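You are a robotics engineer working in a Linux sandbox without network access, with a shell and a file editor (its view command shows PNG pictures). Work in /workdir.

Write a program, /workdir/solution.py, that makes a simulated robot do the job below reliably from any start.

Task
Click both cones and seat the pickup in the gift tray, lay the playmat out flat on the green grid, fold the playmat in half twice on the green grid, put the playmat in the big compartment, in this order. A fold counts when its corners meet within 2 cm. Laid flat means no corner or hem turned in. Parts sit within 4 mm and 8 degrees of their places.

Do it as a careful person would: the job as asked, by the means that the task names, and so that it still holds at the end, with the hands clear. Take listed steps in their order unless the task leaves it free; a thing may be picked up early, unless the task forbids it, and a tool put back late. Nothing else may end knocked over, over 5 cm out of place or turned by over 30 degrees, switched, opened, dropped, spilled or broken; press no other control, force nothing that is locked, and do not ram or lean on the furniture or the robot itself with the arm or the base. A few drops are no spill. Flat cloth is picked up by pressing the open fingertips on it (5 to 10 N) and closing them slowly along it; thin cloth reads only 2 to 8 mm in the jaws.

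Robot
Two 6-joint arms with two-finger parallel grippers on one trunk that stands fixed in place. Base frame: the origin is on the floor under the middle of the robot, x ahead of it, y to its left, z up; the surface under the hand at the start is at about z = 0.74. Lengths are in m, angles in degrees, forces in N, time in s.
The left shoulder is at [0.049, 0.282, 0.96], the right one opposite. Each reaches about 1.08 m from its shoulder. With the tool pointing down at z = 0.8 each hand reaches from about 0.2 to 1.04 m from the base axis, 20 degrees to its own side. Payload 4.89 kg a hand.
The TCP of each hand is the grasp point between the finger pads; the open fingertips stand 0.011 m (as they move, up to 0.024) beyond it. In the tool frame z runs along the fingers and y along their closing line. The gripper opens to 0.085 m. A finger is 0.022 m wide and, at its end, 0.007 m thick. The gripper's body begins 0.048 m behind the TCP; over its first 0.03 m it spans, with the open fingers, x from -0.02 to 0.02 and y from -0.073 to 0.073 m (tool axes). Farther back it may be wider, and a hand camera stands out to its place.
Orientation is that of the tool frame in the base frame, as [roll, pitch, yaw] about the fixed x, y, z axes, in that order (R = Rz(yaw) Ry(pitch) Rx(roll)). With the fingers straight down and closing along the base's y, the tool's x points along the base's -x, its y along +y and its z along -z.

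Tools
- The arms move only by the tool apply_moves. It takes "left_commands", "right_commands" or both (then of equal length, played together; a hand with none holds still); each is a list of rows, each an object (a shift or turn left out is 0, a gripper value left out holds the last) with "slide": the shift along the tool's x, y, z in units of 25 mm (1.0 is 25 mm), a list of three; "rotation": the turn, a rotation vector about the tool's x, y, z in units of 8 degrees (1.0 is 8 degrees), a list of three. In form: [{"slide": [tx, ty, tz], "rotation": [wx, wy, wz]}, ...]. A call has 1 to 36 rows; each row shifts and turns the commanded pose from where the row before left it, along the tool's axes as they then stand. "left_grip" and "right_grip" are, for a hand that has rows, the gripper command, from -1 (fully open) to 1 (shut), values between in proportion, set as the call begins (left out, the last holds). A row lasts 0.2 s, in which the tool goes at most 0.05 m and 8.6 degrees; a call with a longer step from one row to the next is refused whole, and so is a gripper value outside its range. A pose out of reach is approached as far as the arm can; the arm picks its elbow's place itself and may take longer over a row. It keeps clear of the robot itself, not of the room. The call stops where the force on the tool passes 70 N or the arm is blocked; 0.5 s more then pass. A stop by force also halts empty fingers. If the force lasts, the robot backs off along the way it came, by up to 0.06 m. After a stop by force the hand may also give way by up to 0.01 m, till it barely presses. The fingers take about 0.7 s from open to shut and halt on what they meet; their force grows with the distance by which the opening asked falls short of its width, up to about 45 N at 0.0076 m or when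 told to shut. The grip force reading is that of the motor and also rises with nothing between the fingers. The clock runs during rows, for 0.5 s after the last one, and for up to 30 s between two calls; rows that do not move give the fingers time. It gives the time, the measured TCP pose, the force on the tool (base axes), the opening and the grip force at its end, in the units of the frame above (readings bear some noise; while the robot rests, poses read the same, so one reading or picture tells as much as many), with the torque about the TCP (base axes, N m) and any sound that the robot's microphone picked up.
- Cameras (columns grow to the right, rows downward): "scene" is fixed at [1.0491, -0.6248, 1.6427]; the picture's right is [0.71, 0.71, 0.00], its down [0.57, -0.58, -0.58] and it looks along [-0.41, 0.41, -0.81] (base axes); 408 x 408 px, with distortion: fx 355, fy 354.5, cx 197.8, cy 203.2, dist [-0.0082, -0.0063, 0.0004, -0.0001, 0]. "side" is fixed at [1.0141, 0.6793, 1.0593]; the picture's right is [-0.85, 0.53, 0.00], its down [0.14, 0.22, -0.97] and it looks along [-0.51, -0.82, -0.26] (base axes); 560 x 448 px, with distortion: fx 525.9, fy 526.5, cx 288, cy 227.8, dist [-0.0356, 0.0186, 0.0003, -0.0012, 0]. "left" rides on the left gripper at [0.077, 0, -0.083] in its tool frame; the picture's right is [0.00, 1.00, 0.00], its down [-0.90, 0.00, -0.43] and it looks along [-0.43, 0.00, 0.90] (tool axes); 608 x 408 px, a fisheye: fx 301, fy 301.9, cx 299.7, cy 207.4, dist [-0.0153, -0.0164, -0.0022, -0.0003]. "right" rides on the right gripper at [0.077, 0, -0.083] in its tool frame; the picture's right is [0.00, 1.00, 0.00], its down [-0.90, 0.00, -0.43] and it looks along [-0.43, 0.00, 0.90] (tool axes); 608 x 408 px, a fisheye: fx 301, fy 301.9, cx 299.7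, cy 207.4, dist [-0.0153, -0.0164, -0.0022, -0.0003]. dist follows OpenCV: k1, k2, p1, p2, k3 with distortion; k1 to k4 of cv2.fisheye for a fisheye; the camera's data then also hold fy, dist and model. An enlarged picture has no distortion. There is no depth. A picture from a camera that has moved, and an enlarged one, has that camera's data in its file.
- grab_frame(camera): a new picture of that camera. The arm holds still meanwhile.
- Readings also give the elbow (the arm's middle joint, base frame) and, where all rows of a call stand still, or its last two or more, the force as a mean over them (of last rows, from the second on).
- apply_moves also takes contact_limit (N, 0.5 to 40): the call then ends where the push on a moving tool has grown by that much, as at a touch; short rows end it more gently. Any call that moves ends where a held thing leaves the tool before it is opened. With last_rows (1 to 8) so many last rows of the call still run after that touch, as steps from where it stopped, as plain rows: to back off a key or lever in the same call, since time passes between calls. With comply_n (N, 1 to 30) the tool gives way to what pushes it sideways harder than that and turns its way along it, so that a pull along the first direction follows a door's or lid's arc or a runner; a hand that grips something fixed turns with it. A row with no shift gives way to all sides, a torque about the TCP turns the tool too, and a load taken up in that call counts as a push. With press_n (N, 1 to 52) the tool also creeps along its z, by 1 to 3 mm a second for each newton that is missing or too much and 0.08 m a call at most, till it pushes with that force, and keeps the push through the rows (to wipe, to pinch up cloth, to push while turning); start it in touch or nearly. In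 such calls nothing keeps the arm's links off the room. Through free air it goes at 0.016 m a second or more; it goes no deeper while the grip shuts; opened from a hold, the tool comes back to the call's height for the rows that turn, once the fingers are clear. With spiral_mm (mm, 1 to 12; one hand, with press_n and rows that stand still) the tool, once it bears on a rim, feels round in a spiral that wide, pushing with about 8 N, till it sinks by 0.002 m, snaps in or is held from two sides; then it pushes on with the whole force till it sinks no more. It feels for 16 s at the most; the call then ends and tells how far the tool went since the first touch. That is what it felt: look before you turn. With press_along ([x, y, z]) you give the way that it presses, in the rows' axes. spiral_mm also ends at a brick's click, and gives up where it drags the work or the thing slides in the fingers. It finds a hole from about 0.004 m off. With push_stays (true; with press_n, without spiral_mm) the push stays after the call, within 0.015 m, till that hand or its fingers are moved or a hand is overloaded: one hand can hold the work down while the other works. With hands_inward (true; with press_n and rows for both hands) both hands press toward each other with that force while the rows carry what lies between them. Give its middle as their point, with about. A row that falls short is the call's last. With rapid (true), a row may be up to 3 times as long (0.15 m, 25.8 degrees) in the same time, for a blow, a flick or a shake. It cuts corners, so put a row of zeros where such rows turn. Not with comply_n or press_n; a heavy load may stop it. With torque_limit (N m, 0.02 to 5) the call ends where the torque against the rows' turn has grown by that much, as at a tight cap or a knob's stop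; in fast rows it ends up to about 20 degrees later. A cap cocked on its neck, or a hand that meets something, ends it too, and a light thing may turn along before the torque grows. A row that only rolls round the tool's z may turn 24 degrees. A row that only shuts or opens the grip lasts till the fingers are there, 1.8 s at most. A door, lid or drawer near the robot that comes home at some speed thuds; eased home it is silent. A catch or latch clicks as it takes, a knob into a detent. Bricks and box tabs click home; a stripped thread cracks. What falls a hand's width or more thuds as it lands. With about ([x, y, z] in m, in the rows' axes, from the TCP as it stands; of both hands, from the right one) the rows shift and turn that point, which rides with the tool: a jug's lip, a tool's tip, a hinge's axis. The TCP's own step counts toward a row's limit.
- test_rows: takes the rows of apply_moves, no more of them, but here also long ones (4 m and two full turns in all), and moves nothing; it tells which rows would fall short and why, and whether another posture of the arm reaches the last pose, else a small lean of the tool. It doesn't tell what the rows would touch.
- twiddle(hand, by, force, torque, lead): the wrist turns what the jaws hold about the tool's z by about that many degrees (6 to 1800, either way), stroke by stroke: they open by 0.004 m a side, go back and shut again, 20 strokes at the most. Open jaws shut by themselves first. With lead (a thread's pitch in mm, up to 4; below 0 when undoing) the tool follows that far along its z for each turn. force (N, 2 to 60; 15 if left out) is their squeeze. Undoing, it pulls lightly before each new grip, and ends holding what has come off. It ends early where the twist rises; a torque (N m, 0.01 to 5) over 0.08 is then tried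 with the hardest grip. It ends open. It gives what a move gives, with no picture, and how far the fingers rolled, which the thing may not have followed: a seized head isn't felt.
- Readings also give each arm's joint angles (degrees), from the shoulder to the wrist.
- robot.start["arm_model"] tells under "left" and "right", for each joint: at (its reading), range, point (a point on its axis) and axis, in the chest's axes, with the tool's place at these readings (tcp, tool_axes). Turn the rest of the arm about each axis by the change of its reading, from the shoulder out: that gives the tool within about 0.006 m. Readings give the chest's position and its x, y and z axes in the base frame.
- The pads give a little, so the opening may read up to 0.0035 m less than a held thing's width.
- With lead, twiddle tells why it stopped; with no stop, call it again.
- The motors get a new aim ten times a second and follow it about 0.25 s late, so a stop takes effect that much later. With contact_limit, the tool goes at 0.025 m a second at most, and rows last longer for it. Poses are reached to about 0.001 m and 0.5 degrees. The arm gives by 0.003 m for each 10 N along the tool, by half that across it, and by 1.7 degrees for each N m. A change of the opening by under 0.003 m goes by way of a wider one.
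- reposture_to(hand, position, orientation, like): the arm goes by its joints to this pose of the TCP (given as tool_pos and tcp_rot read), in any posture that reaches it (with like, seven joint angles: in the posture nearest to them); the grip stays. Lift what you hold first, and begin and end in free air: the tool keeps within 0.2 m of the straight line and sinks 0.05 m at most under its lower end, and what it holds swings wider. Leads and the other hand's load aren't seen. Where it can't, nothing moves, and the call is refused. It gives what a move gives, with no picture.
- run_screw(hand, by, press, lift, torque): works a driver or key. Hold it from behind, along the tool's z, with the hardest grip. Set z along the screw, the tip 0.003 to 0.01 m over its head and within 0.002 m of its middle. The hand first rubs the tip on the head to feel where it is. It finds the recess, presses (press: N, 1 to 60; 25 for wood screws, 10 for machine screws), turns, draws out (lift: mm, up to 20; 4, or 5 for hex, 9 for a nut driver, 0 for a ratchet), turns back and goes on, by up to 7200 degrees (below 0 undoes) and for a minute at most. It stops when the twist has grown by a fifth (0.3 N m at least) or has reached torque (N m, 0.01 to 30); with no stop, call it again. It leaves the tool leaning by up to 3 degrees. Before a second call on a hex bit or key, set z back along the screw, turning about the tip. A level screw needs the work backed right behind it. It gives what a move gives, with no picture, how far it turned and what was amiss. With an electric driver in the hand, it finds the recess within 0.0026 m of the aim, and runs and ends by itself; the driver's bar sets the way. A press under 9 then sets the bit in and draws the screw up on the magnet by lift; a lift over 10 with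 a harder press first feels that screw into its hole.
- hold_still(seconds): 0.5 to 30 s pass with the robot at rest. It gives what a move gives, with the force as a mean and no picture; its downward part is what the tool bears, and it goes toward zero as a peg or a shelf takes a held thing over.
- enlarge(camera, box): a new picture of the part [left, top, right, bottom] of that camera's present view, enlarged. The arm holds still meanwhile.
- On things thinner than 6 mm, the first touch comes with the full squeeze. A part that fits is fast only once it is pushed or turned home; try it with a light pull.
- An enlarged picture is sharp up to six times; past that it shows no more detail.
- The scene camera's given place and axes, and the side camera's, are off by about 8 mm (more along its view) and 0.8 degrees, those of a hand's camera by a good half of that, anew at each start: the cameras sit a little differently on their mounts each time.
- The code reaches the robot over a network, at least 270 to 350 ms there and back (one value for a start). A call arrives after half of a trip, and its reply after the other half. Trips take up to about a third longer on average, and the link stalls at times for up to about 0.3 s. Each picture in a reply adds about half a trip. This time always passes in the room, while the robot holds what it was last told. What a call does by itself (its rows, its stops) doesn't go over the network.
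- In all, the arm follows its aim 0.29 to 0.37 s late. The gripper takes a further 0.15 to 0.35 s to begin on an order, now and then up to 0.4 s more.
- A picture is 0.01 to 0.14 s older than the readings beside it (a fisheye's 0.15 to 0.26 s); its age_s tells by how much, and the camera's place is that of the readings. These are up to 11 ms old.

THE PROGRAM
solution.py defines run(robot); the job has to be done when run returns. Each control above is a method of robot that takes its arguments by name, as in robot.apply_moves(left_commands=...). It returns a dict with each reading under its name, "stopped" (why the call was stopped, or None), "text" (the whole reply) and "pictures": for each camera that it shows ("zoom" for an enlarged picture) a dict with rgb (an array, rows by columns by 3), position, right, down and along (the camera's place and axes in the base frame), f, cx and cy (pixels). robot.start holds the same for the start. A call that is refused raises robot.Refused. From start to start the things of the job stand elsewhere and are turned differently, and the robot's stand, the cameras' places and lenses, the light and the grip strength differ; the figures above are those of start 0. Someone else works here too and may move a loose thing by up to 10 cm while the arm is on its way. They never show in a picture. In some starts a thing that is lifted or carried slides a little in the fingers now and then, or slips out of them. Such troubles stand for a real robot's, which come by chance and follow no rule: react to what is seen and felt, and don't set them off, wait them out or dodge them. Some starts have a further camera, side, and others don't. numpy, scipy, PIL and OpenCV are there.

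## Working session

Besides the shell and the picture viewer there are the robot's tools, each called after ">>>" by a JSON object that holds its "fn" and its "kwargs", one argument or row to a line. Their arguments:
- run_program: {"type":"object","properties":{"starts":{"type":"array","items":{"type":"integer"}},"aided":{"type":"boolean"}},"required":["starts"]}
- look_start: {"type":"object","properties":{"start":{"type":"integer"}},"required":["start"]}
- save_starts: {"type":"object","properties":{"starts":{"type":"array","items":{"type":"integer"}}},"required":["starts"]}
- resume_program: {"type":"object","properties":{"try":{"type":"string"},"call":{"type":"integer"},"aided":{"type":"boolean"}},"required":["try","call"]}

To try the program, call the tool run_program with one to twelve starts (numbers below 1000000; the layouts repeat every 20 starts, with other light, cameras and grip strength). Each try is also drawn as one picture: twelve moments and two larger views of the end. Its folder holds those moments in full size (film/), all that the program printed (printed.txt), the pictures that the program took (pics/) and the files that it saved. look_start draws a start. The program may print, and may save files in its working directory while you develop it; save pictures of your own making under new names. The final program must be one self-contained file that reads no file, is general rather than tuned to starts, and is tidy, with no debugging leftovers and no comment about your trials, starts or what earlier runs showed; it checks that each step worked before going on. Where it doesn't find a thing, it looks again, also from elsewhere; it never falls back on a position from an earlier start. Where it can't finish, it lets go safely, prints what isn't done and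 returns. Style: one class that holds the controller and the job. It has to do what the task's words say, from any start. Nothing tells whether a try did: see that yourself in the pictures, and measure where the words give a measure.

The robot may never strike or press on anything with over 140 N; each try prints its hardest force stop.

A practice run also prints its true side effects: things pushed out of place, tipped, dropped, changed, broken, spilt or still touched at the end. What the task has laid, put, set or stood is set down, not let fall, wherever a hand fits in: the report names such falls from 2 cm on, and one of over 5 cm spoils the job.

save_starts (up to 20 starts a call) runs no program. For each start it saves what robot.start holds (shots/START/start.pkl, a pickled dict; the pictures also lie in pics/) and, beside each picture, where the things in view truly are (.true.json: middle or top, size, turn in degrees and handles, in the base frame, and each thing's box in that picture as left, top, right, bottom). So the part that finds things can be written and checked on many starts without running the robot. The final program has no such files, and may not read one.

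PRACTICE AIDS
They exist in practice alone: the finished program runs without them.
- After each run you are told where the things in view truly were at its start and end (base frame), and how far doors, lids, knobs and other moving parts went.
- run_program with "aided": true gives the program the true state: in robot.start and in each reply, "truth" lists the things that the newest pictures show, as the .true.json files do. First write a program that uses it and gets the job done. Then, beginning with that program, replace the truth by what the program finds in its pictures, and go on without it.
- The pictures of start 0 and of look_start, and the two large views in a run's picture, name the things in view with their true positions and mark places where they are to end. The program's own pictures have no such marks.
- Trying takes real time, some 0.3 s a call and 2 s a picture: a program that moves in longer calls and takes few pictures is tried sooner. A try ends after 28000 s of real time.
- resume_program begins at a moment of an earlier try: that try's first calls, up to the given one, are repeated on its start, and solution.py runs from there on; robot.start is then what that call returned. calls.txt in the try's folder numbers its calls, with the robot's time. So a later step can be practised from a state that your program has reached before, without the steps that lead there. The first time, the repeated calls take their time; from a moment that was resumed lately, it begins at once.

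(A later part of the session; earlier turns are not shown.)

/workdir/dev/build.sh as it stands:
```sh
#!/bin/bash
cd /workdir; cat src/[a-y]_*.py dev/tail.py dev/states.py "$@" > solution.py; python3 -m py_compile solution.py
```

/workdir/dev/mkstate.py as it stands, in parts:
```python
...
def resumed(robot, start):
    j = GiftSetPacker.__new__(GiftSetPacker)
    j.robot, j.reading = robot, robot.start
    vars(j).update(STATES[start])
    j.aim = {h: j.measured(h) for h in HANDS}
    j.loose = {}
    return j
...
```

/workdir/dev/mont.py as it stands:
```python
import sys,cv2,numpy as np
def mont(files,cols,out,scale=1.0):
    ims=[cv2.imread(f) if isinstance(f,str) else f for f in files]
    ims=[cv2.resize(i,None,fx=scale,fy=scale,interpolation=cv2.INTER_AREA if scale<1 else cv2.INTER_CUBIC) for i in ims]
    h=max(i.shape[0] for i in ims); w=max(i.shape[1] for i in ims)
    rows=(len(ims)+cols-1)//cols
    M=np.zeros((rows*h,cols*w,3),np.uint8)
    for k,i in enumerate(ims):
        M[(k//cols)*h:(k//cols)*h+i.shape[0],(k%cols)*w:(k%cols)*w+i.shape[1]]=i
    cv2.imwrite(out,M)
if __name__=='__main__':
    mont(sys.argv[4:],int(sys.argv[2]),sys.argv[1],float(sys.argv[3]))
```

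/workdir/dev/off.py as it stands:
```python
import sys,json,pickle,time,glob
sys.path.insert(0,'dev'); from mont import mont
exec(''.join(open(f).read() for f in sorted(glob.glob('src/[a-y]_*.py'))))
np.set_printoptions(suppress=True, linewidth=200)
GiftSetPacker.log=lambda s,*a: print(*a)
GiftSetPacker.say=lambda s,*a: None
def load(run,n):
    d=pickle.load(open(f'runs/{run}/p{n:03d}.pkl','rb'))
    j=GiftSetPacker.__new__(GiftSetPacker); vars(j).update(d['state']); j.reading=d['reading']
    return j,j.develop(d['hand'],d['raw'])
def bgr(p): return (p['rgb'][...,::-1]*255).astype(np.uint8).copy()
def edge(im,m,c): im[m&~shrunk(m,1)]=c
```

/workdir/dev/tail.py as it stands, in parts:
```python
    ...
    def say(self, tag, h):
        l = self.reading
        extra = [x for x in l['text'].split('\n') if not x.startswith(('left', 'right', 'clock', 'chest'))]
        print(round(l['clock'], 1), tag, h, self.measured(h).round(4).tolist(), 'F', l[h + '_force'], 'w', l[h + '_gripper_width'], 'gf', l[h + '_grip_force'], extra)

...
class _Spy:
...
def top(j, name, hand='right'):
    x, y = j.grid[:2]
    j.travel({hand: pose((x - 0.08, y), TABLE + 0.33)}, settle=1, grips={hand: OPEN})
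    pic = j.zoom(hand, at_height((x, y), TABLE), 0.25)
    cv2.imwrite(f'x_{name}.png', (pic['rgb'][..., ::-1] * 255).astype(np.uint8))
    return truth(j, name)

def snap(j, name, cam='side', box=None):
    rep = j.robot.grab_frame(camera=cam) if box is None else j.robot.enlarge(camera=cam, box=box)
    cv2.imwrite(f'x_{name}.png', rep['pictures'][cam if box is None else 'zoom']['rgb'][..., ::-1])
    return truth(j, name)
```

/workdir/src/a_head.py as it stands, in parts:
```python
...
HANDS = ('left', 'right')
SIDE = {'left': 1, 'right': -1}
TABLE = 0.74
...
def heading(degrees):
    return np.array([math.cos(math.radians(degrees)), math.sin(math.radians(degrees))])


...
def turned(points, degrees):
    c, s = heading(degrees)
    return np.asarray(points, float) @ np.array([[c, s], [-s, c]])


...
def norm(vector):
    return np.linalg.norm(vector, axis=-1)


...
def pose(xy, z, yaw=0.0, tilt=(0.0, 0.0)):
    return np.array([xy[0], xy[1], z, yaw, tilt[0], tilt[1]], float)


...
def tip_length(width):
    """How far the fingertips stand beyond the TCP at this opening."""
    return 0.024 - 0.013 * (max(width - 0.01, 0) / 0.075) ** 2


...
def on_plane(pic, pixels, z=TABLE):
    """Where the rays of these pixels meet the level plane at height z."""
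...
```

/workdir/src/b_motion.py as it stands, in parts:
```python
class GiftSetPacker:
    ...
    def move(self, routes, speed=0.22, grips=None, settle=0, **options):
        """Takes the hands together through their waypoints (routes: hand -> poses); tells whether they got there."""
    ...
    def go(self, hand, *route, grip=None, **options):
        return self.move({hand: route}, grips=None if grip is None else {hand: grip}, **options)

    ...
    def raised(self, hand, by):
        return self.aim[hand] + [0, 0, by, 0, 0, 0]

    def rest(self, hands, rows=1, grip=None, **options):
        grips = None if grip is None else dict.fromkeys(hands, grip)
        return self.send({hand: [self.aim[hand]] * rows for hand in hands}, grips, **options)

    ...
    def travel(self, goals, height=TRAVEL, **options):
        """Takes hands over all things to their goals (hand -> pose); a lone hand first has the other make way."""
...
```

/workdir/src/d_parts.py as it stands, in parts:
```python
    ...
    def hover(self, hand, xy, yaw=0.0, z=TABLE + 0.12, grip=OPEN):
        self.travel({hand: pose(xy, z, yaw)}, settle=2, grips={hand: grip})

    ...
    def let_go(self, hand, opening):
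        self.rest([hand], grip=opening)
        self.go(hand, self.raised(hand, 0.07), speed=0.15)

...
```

View /tmp/m.png

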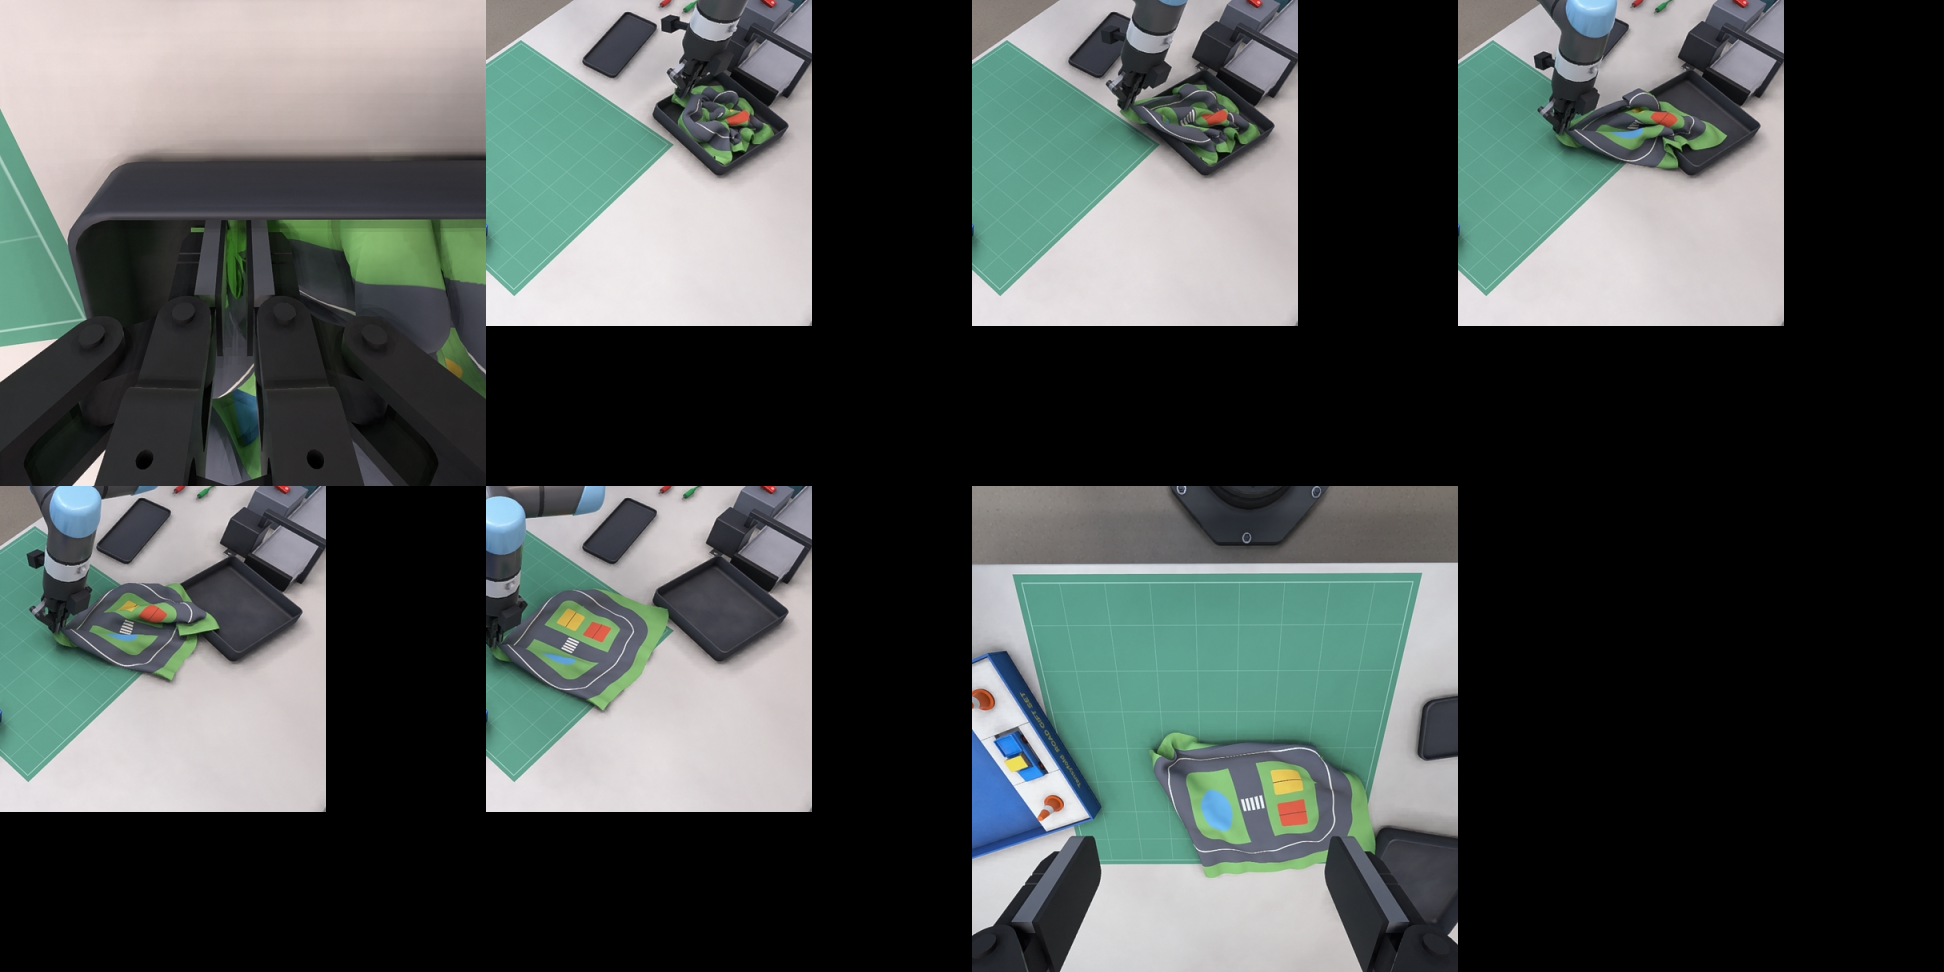

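```bash
cd /workdir && cat > dev/e8.py <<'E'
def run(robot):
    j = resumed(_Spy(robot), 0)
    h = 'left'
    mt = np.array([0.841, 0.243, -11.0])
    at = mt[:2] + turned((-0.066, -0.050), mt[2])
    j.hover(h, at, mt[2], TABLE + 0.12, 0.05)
    j.go(h, pose(at, 0.771, mt[2]), speed=0.1)
    j.rest([h], 1, grip=0)
    j.say('shut', h)
    x, y = j.grid[:2]
    end = np.array([x - 0.15, y - 0.13])
    way = (end - at) / norm(end - at)
    j.go(h, pose(at, TABLE + 0.085, mt[2]), pose(at + 0.1 * way, TABLE + 0.085, mt[2]), pose(at + 0.2 * way, TABLE + 0.05, mt[2]), pose(end, TABLE + 0.04, mt[2]), speed=0.13)
    j.let_go(h, 0.06)
    top(j, 'a6', 'left')
E
dev/build.sh dev/e8.py
```

```text
(no output)
```

>>> {"fn": "resume_program", "kwargs": {
  "try": "009_start0",
  "call": 86,
  "aided": true
}}

```text
start 0: the program ran to its end; ended at 187 s after 9 calls; force stops 0; side effects: none; picture: runs/013_start0/film.png
truly, at the start (base frame, m): gift tray middle [0.636, -0.456, 0.76], turned -161.0 degrees; mini pickup middle [0.458, 0.245, 0.753], turned -110.0 degrees; traffic cone middle [0.635, -0.048, 0.76], turned 138.0 degrees; traffic cone middle [0.498, 0.142, 0.76], turned -6.0 degrees; playmat middle [0.842, 0.239, 0.76], its own corners [[0.79, 0.345, 0.745], [0.774, 0.167, 0.746], [0.895, 0.133, 0.778], [0.919, 0.321, 0.745]], 29% lying open; green grid top [0.6, -0.09, 0.74], turned 90.0 degrees; big compartment top [0.648, -0.492, 0.744], turned -161.0 degrees; toy tray middle [0.559, 0.29, 0.746], turned -81.0 degrees; mat tray middle [0.841, 0.243, 0.757], turned -101.0 degrees; red plug middle [0.545, 0.483, 0.746], turned 0.0 degrees; green plug middle [0.595, 0.508, 0.746], turned 0.0 degrees; yellow plug middle [0.445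, 0.478, 0.746], turned 0.0 degrees; supply switch middle [0.74, 0.57, 0.815], turned to -12.0 degrees (shut -12.0, open 12.0); black plug middle [0.495, 0.525, 0.746], turned 0.0 degrees
truly, at the end (base frame, m): gift tray middle [0.635, -0.456, 0.76], turned -160.0 degrees; mini pickup middle [0.599, -0.348, 0.775], turned -161.0 degrees; traffic cone middle [0.523, -0.375, 0.79], turned 138.0 degrees; traffic cone middle [0.67, -0.322, 0.79], turned -8.0 degrees; playmat middle [0.561, -0.101, 0.75], its own corners [[0.562, 0.024, 0.741], [0.479, -0.216, 0.741], [0.637, -0.086, 0.742], [0.705, 0.032, 0.741]], 50% lying open; green grid top [0.6, -0.09, 0.74], turned 90.0 degrees; big compartment top [0.648, -0.492, 0.744], turned -160.0 degrees
truly, parts that move: supply switch turns from -12 (shut) to 12 (open) degrees: -12 at the start, -12 to -12 on the way, -12 at the end
172.3 shut left [0.7665, 0.2047, 0.7717, -11.2005, -0.3331, -0.1379] F [-0.2, 0.5, 6.1] w 0.0061 gf 22.5 []
186.5 call 9 pic 1 a6 {'top_z': 0.779, 'own_corners': [[0.562, 0.024, 0.741], [0.479, -0.216, 0.741], [0.637, -0.086, 0.742], [0.705, 0.032, 0.741]], 'lies_open': 0.5}
```

View /workdir/runs/013_start0/x_a6.png

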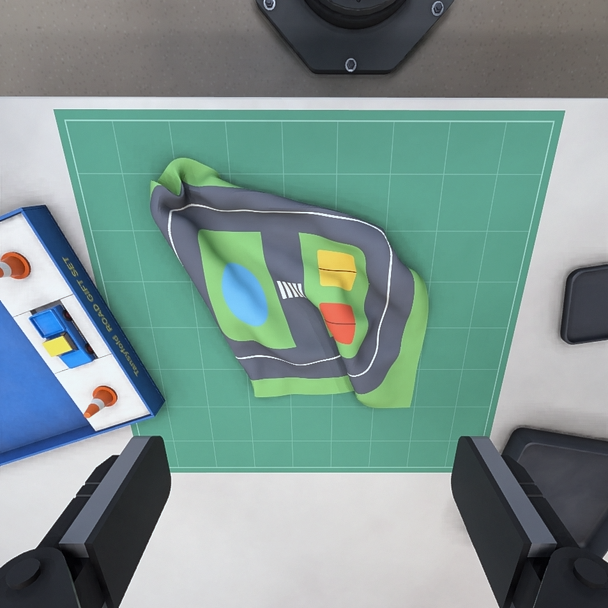

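```bash
cd /workdir && cat >> dev/tail.py <<'E'

def pinch(j, goals, opening, force=7, steps=None, tag='pinch'):
    hands = list(goals)
    z = TABLE + tip_length(opening)
    j.travel({h: pose(g[:2], z + 0.012, g[2]) for h, g in goals.items()}, grips=dict.fromkeys(hands, opening), settle=1)
    for h in hands:
        j.go(h, j.raised(h, -0.012), speed=0.05)
        j.rest([h], 3, press_n=force)
        j.say(tag + ' pressed', h)
        for w in steps or (0,):
            j.rest([h], 2, grip=w, press_n=force)
        j.say(tag + ' shut', h)
E
cat > dev/e9.py <<'E'
def run(robot):
    j = resumed(_Spy(robot), 0)
    x, y = j.grid[:2]
    D = np.array([0.703, 0.03]); C = np.array([0.683, -0.132])
    pinch(j, {'left': (*(D + [-0.014, -0.03]), 0), 'right': (*(C + 0.022 * heading(140)), 50)}, 0.05)
    for h in HANDS: snap(j, 'b0' + h, h, [200, 150, 400, 350])
    j.move({h: [j.raised(h, 0.05)] for h in HANDS}, speed=0.1)
    for h in HANDS: 
        snap(j, 'b1' + h, h, [200, 150, 400, 350]); j.say('up', h)
    snap(j, 'b2', 'side', [100, 100, 400, 400])
E
dev/build.sh dev/e9.py; python3 - <<'E'
import os; os.chdir('/workdir')
exec(open('dev/off.py').read())
j,p=load('013_start0',1)
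print(on_plane(p,[[255,395],[411,407]]))
E
```

```text
[[ 0.68926739 -0.15752666]
 [ 0.70636834  0.0351015 ]]
```

>>> {"fn": "resume_program", "kwargs": {
  "try": "013_start0",
  "call": 95,
  "aided": true
}}

```text
start 0: the program ran to its end; ended at 211 s after 13 calls; force stops 0; side effects: play mat is still touched; picture: runs/014_start0/film.png
truly, at the start (base frame, m): gift tray middle [0.636, -0.456, 0.76], turned -161.0 degrees; mini pickup middle [0.458, 0.245, 0.753], turned -110.0 degrees; traffic cone middle [0.635, -0.048, 0.76], turned 138.0 degrees; traffic cone middle [0.498, 0.142, 0.76], turned -6.0 degrees; playmat middle [0.842, 0.239, 0.76], its own corners [[0.79, 0.345, 0.745], [0.774, 0.167, 0.746], [0.895, 0.133, 0.778], [0.919, 0.321, 0.745]], 29% lying open; green grid top [0.6, -0.09, 0.74], turned 90.0 degrees; big compartment top [0.648, -0.492, 0.744], turned -161.0 degrees; toy tray middle [0.559, 0.29, 0.746], turned -81.0 degrees; mat tray middle [0.841, 0.243, 0.757], turned -101.0 degrees; red plug middle [0.545, 0.483, 0.746], turned 0.0 degrees; green plug middle [0.595, 0.508, 0.746], turned 0.0 degrees; yellow plug middle [0.445, 0.478, 0.746], turned 0.0 degrees; supply switch middle [0.74, 0.57, 0.815], turned to -12.0 degrees (shut -12.0, open 12.0); black plug middle [0.495, 0.525, 0.746], turned 0.0 degrees
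truly, at the end (base frame, m): gift tray middle [0.635, -0.456, 0.76], turned -160.0 degrees; mini pickup middle [0.599, -0.348, 0.775], turned -161.0 degrees; traffic cone middle [0.523, -0.375, 0.79], turned 138.0 degrees; traffic cone middle [0.67, -0.322, 0.79], turned -8.0 degrees; playmat middle [0.572, -0.104, 0.758], its own corners [[0.57, 0.022, 0.741], [0.488, -0.218, 0.741], [0.648, -0.091, 0.741], [0.705, 0.003, 0.774]], 49% lying open; green grid top [0.6, -0.09, 0.74], turned 90.0 degrees; big compartment top [0.648, -0.492, 0.744], turned -160.0 degrees; mat tray middle [0.841, 0.243, 0.757], turned -101.0 degrees; toy tray middle [0.559, 0.29, 0.746], turned -81.0 degrees
truly, parts that move: supply switch turns from -12 (shut) to 12 (open) degrees: -12 at the start, -12 to -12 on the way, -12 at the end
195.2 pinch pressed left [0.6924, -0.0027, 0.7624, -0.1005, -0.2005, -0.2996] F [-1.5, 2.1, 7.3] w 0.0505 gf 1.2 []
197.7 pinch shut left [0.693, -0.0031, 0.7659, -0.2009, -0.5007, -0.1982] F [-0.4, -0.1, 8.0] w 0.0027 gf 17.9 []
200.7 pinch pressed right [0.6674, -0.1162, 0.7631, 50.3003, 0.2947, -0.1147] F [0.6, 1.5, 5.9] w 0.0501 gf 2.0 []
206.8 pinch shut right [0.6679, -0.1167, 0.7663, 50.3001, 0.1408, 0.0131] F [0.6, 0.9, 5.8] w 0.0038 gf 7.3 []
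206.8 call 8 pic 0 b0left {'top_z': 0.776, 'own_corners': [[0.568, 0.022, 0.741], [0.487, -0.218, 0.741], [0.653, -0.1, 0.741], [0.704, 0.011, 0.741]], 'lies_open': 0.48}
206.8 call 9 pic 0 b0right {'top_z': 0.776, 'own_corners': [[0.568, 0.022, 0.741], [0.487, -0.218, 0.741], [0.653, -0.1, 0.741], [0.704, 0.011, 0.741]], 'lies_open': 0.48}
209.5 call 11 pic 0 b1left {'top_z': 0.808, 'own_corners': [[0.57, 0.022, 0.741], [0.488, -0.218, 0.741], [0.648, -0.091, 0.741], [0.705, 0.003, 0.774]], 'lies_open': 0.49}
209.5 up left [0.6933, -0.0014, 0.8135, -0.2003, -0.3003, -0.099] F [0.0, -1.0, -0.7] w 0.0027 gf 18.0 []
209.5 call 12 pic 0 b1right {'top_z': 0.808, 'own_corners': [[0.57, 0.022, 0.741], [0.488, -0.218, 0.741], [0.648, -0.091, 0.741], [0.705, 0.003, 0.774]], 'lies_open': 0.49}
209.5 up right [0.6668, -0.1169, 0.8145, 50.3001, 0.1408, 0.0131] F [0.3, 1.0, -0.2] w 0.0029 gf 4.9 []
209.5 call 13 pic 0 b2 {'top_z': 0.808, 'own_corners': [[0.57, 0.022, 0.741], [0.488, -0.218, 0.741], [0.648, -0.091, 0.741], [0.705, 0.003, 0.774]], 'lies_open': 0.49}
```

```bash
cd /workdir; python3 dev/mont.py /tmp/m.png 3 0.8 runs/014_start0/x_b*.png
```

```text
(no output)
```

View /tmp/m.png

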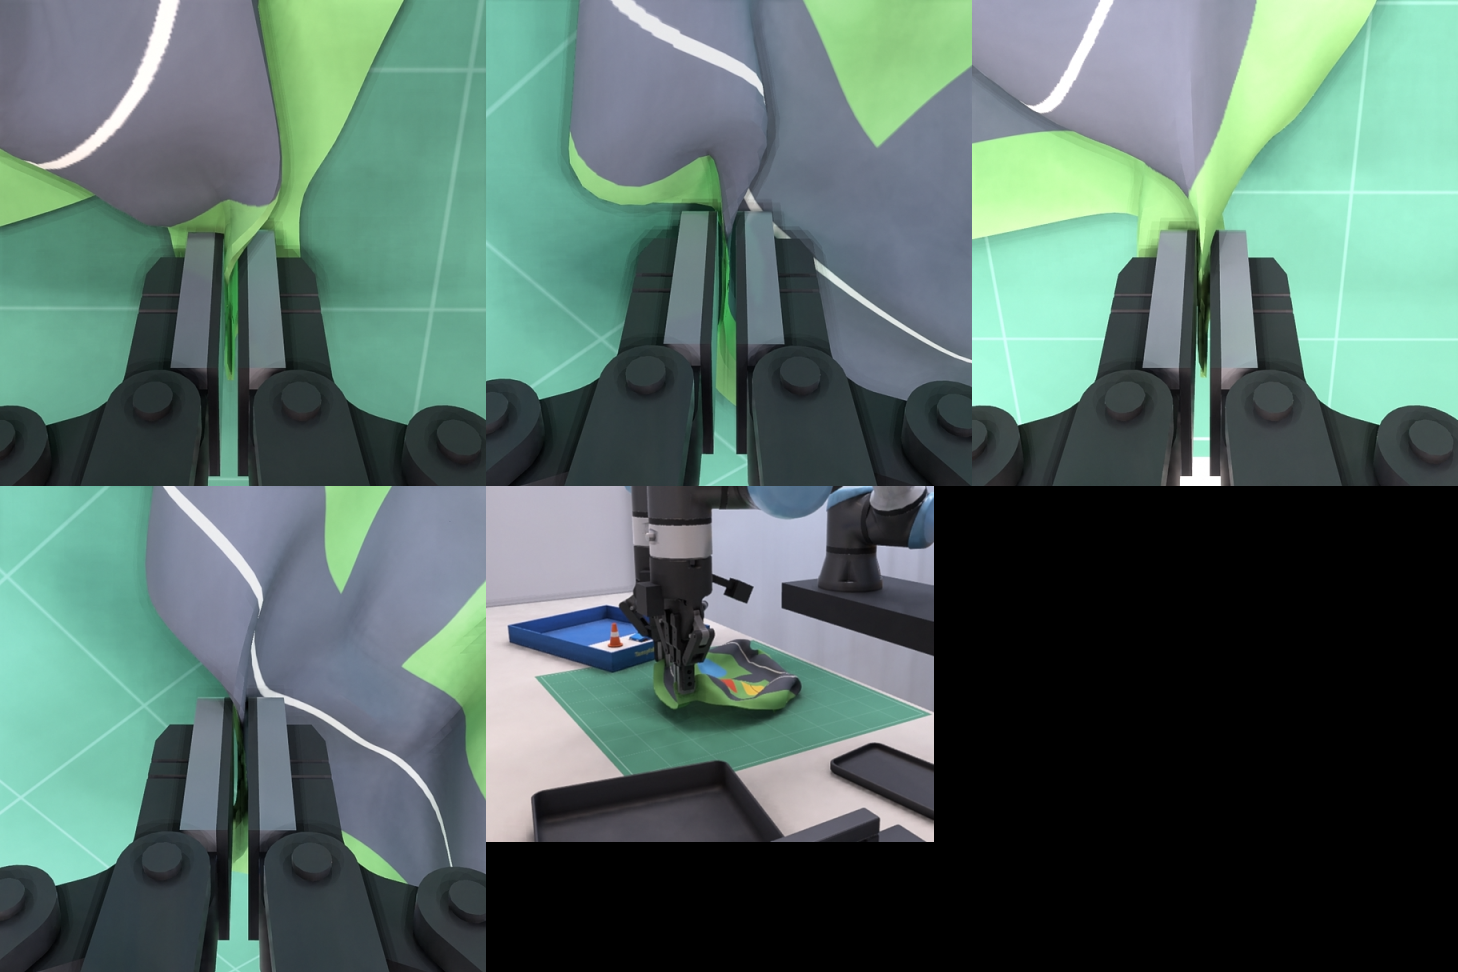

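```bash
cd /workdir && cat > dev/e10.py <<'E'
def run(robot):
    j = resumed(_Spy(robot), 0)
    x, y = j.grid[:2]
    def both(px, half, z, **kw):
        return {h: [pose((a, y + SIDE[h] * half), b, 0) for a, b in zip(px, z)] for h in HANDS}
    j.move(both([x + 0.02, x - 0.1], 0.075, [TABLE + 0.18, TABLE + 0.30]), speed=0.2, settle=2)
    for h in HANDS: j.say('up', h)
    snap(j, 'c0', 'side')
    j.move(both([x - 0.1], 0.16, [TABLE + 0.30]), contact_limit=2.5)
    for h in HANDS: j.say('stretch', h)
    print(j.reading['stopped'])
    j.rest(HANDS, 3)
    for h in HANDS: j.say('stretch', h)
    snap(j, 'c1', 'side')
    half = (j.aim['left'][1] - j.aim['right'][1]) / 2 - 0.003
    j.move(both([x - 0.2, x - 0.2, x - 0.1, x + 0.06, x + 0.16], half, [TABLE + 0.30, TABLE + 0.26, TABLE + 0.17, TABLE + 0.07, TABLE + 0.035]), speed=0.15)
    snap(j, 'c2', 'side')
    j.rest(HANDS, grip=0.05)
    j.move({h: [j.raised(h, 0.08)] for h in HANDS})
    top(j, 'c3', 'left')
E
dev/build.sh dev/e10.py
```

```text
(no output)
```

>>> {"fn": "resume_program", "kwargs": {
  "try": "014_start0",
  "call": 108,
  "aided": true
}}

```text
start 0: the program ran to its end; ended at 236 s after 12 calls; force stops 0; side effects: none; picture: runs/015_start0/film.png
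truly, at the start (base frame, m): gift tray middle [0.636, -0.456, 0.76], turned -161.0 degrees; mini pickup middle [0.458, 0.245, 0.753], turned -110.0 degrees; traffic cone middle [0.635, -0.048, 0.76], turned 138.0 degrees; traffic cone middle [0.498, 0.142, 0.76], turned -6.0 degrees; playmat middle [0.842, 0.239, 0.76], its own corners [[0.79, 0.345, 0.745], [0.774, 0.167, 0.746], [0.895, 0.133, 0.778], [0.919, 0.321, 0.745]], 29% lying open; green grid top [0.6, -0.09, 0.74], turned 90.0 degrees; big compartment top [0.648, -0.492, 0.744], turned -161.0 degrees; toy tray middle [0.559, 0.29, 0.746], turned -81.0 degrees; mat tray middle [0.841, 0.243, 0.757], turned -101.0 degrees; red plug middle [0.545, 0.483, 0.746], turned 0.0 degrees; green plug middle [0.595, 0.508, 0.746], turned 0.0 degrees; yellow plug middle [0.445, 0.478, 0.746], turned 0.0 degrees; supply switch middle [0.74, 0.57, 0.815], turned to -12.0 degrees (shut -12.0, open 12.0); black plug middle [0.495, 0.525, 0.746], turned 0.0 degrees
truly, at the end (base frame, m): gift tray middle [0.635, -0.456, 0.76], turned -160.0 degrees; mini pickup middle [0.599, -0.348, 0.775], turned -161.0 degrees; traffic cone middle [0.523, -0.375, 0.79], turned 138.0 degrees; traffic cone middle [0.67, -0.322, 0.79], turned -8.0 degrees; playmat middle [0.638, -0.118, 0.745], its own corners [[0.488, 0.039, 0.747], [0.49, -0.245, 0.754], [0.647, -0.158, 0.741], [0.777, -0.002, 0.741]], 75% lying open; green grid top [0.6, -0.09, 0.74], turned 90.0 degrees; big compartment top [0.648, -0.492, 0.744], turned -160.0 degrees
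truly, parts that move: supply switch turns from -12 (shut) to 12 (open) degrees: -12 at the start, -12 to -12 on the way, -12 at the end
214.9 up left [0.498, -0.0165, 1.0353, 0.3, -0.0005, 0.1] F [-0.3, -0.3, -0.2] w 0.0028 gf 18.2 []
214.9 up right [0.4978, -0.1633, 1.039, -0.1998, 0.0993, -0.2003] F [-0.4, 0.4, 0.6] w 0.0028 gf 4.3 []
214.9 call 2 pic 0 c0 {'top_z': 1.03, 'own_corners': [[0.464, 0.055, 0.77], [0.424, -0.193, 0.749], [0.498, -0.149, 0.92], [0.51, -0.012, 0.996]], 'lies_open': 0.2}
216.8 stretch left [0.4974, -0.0153, 1.0358, 0.4, -0.2, -0.0014] F [1.0, -3.1, 0.5] w 0.0028 gf 17.5 ["stopped in row 1 (left hand): the force on the tool changed by as much as was asked; the commanded pose now lies on the row's line, as far along as the tool got"]
216.8 stretch right [0.498, -0.1649, 1.0393, -0.0998, 0.1998, -0.1003] F [-0.3, 1.9, 0.4] w 0.0028 gf 4.4 ["stopped in row 1 (left hand): the force on the tool changed by as much as was asked; the commanded pose now lies on the row's line, as far along as the tool got"]
stopped in row 1 (left hand): the force on the tool changed by as much as was asked; the commanded pose now lies on the row's line, as far along as the tool got
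218.4 stretch left [0.4975, -0.0153, 1.0356, 0.4, -0.1, -0.0007] F [0.6, -2.0, -0.2] w 0.0028 gf 17.4 []
218.4 stretch right [0.4981, -0.165, 1.0392, -0.0998, 0.1998, -0.1003] F [-0.2, 2.2, -0.8] w 0.0028 gf 4.5 []
218.4 call 5 pic 0 c1 {'top_z': 1.031, 'own_corners': [[0.479, 0.058, 0.772], [0.437, -0.208, 0.745], [0.481, -0.156, 0.914], [0.51, -0.011, 0.996]], 'lies_open': 0.18}
224.3 call 7 pic 0 c2 {'top_z': 0.773, 'own_corners': [[0.487, 0.039, 0.747], [0.49, -0.245, 0.754], [0.648, -0.158, 0.741], [0.772, -0.004, 0.741]], 'lies_open': 0.72}
235.3 call 12 pic 1 c3 {'top_z': 0.769, 'own_corners': [[0.488, 0.039, 0.747], [0.49, -0.245, 0.754], [0.647, -0.158, 0.741], [0.777, -0.002, 0.741]], 'lies_open': 0.75}
```

```bash
cd /workdir; python3 dev/mont.py /tmp/m.png 2 1 runs/015_start0/x_c*.png
```

```text
(no output)
```

View /tmp/m.png

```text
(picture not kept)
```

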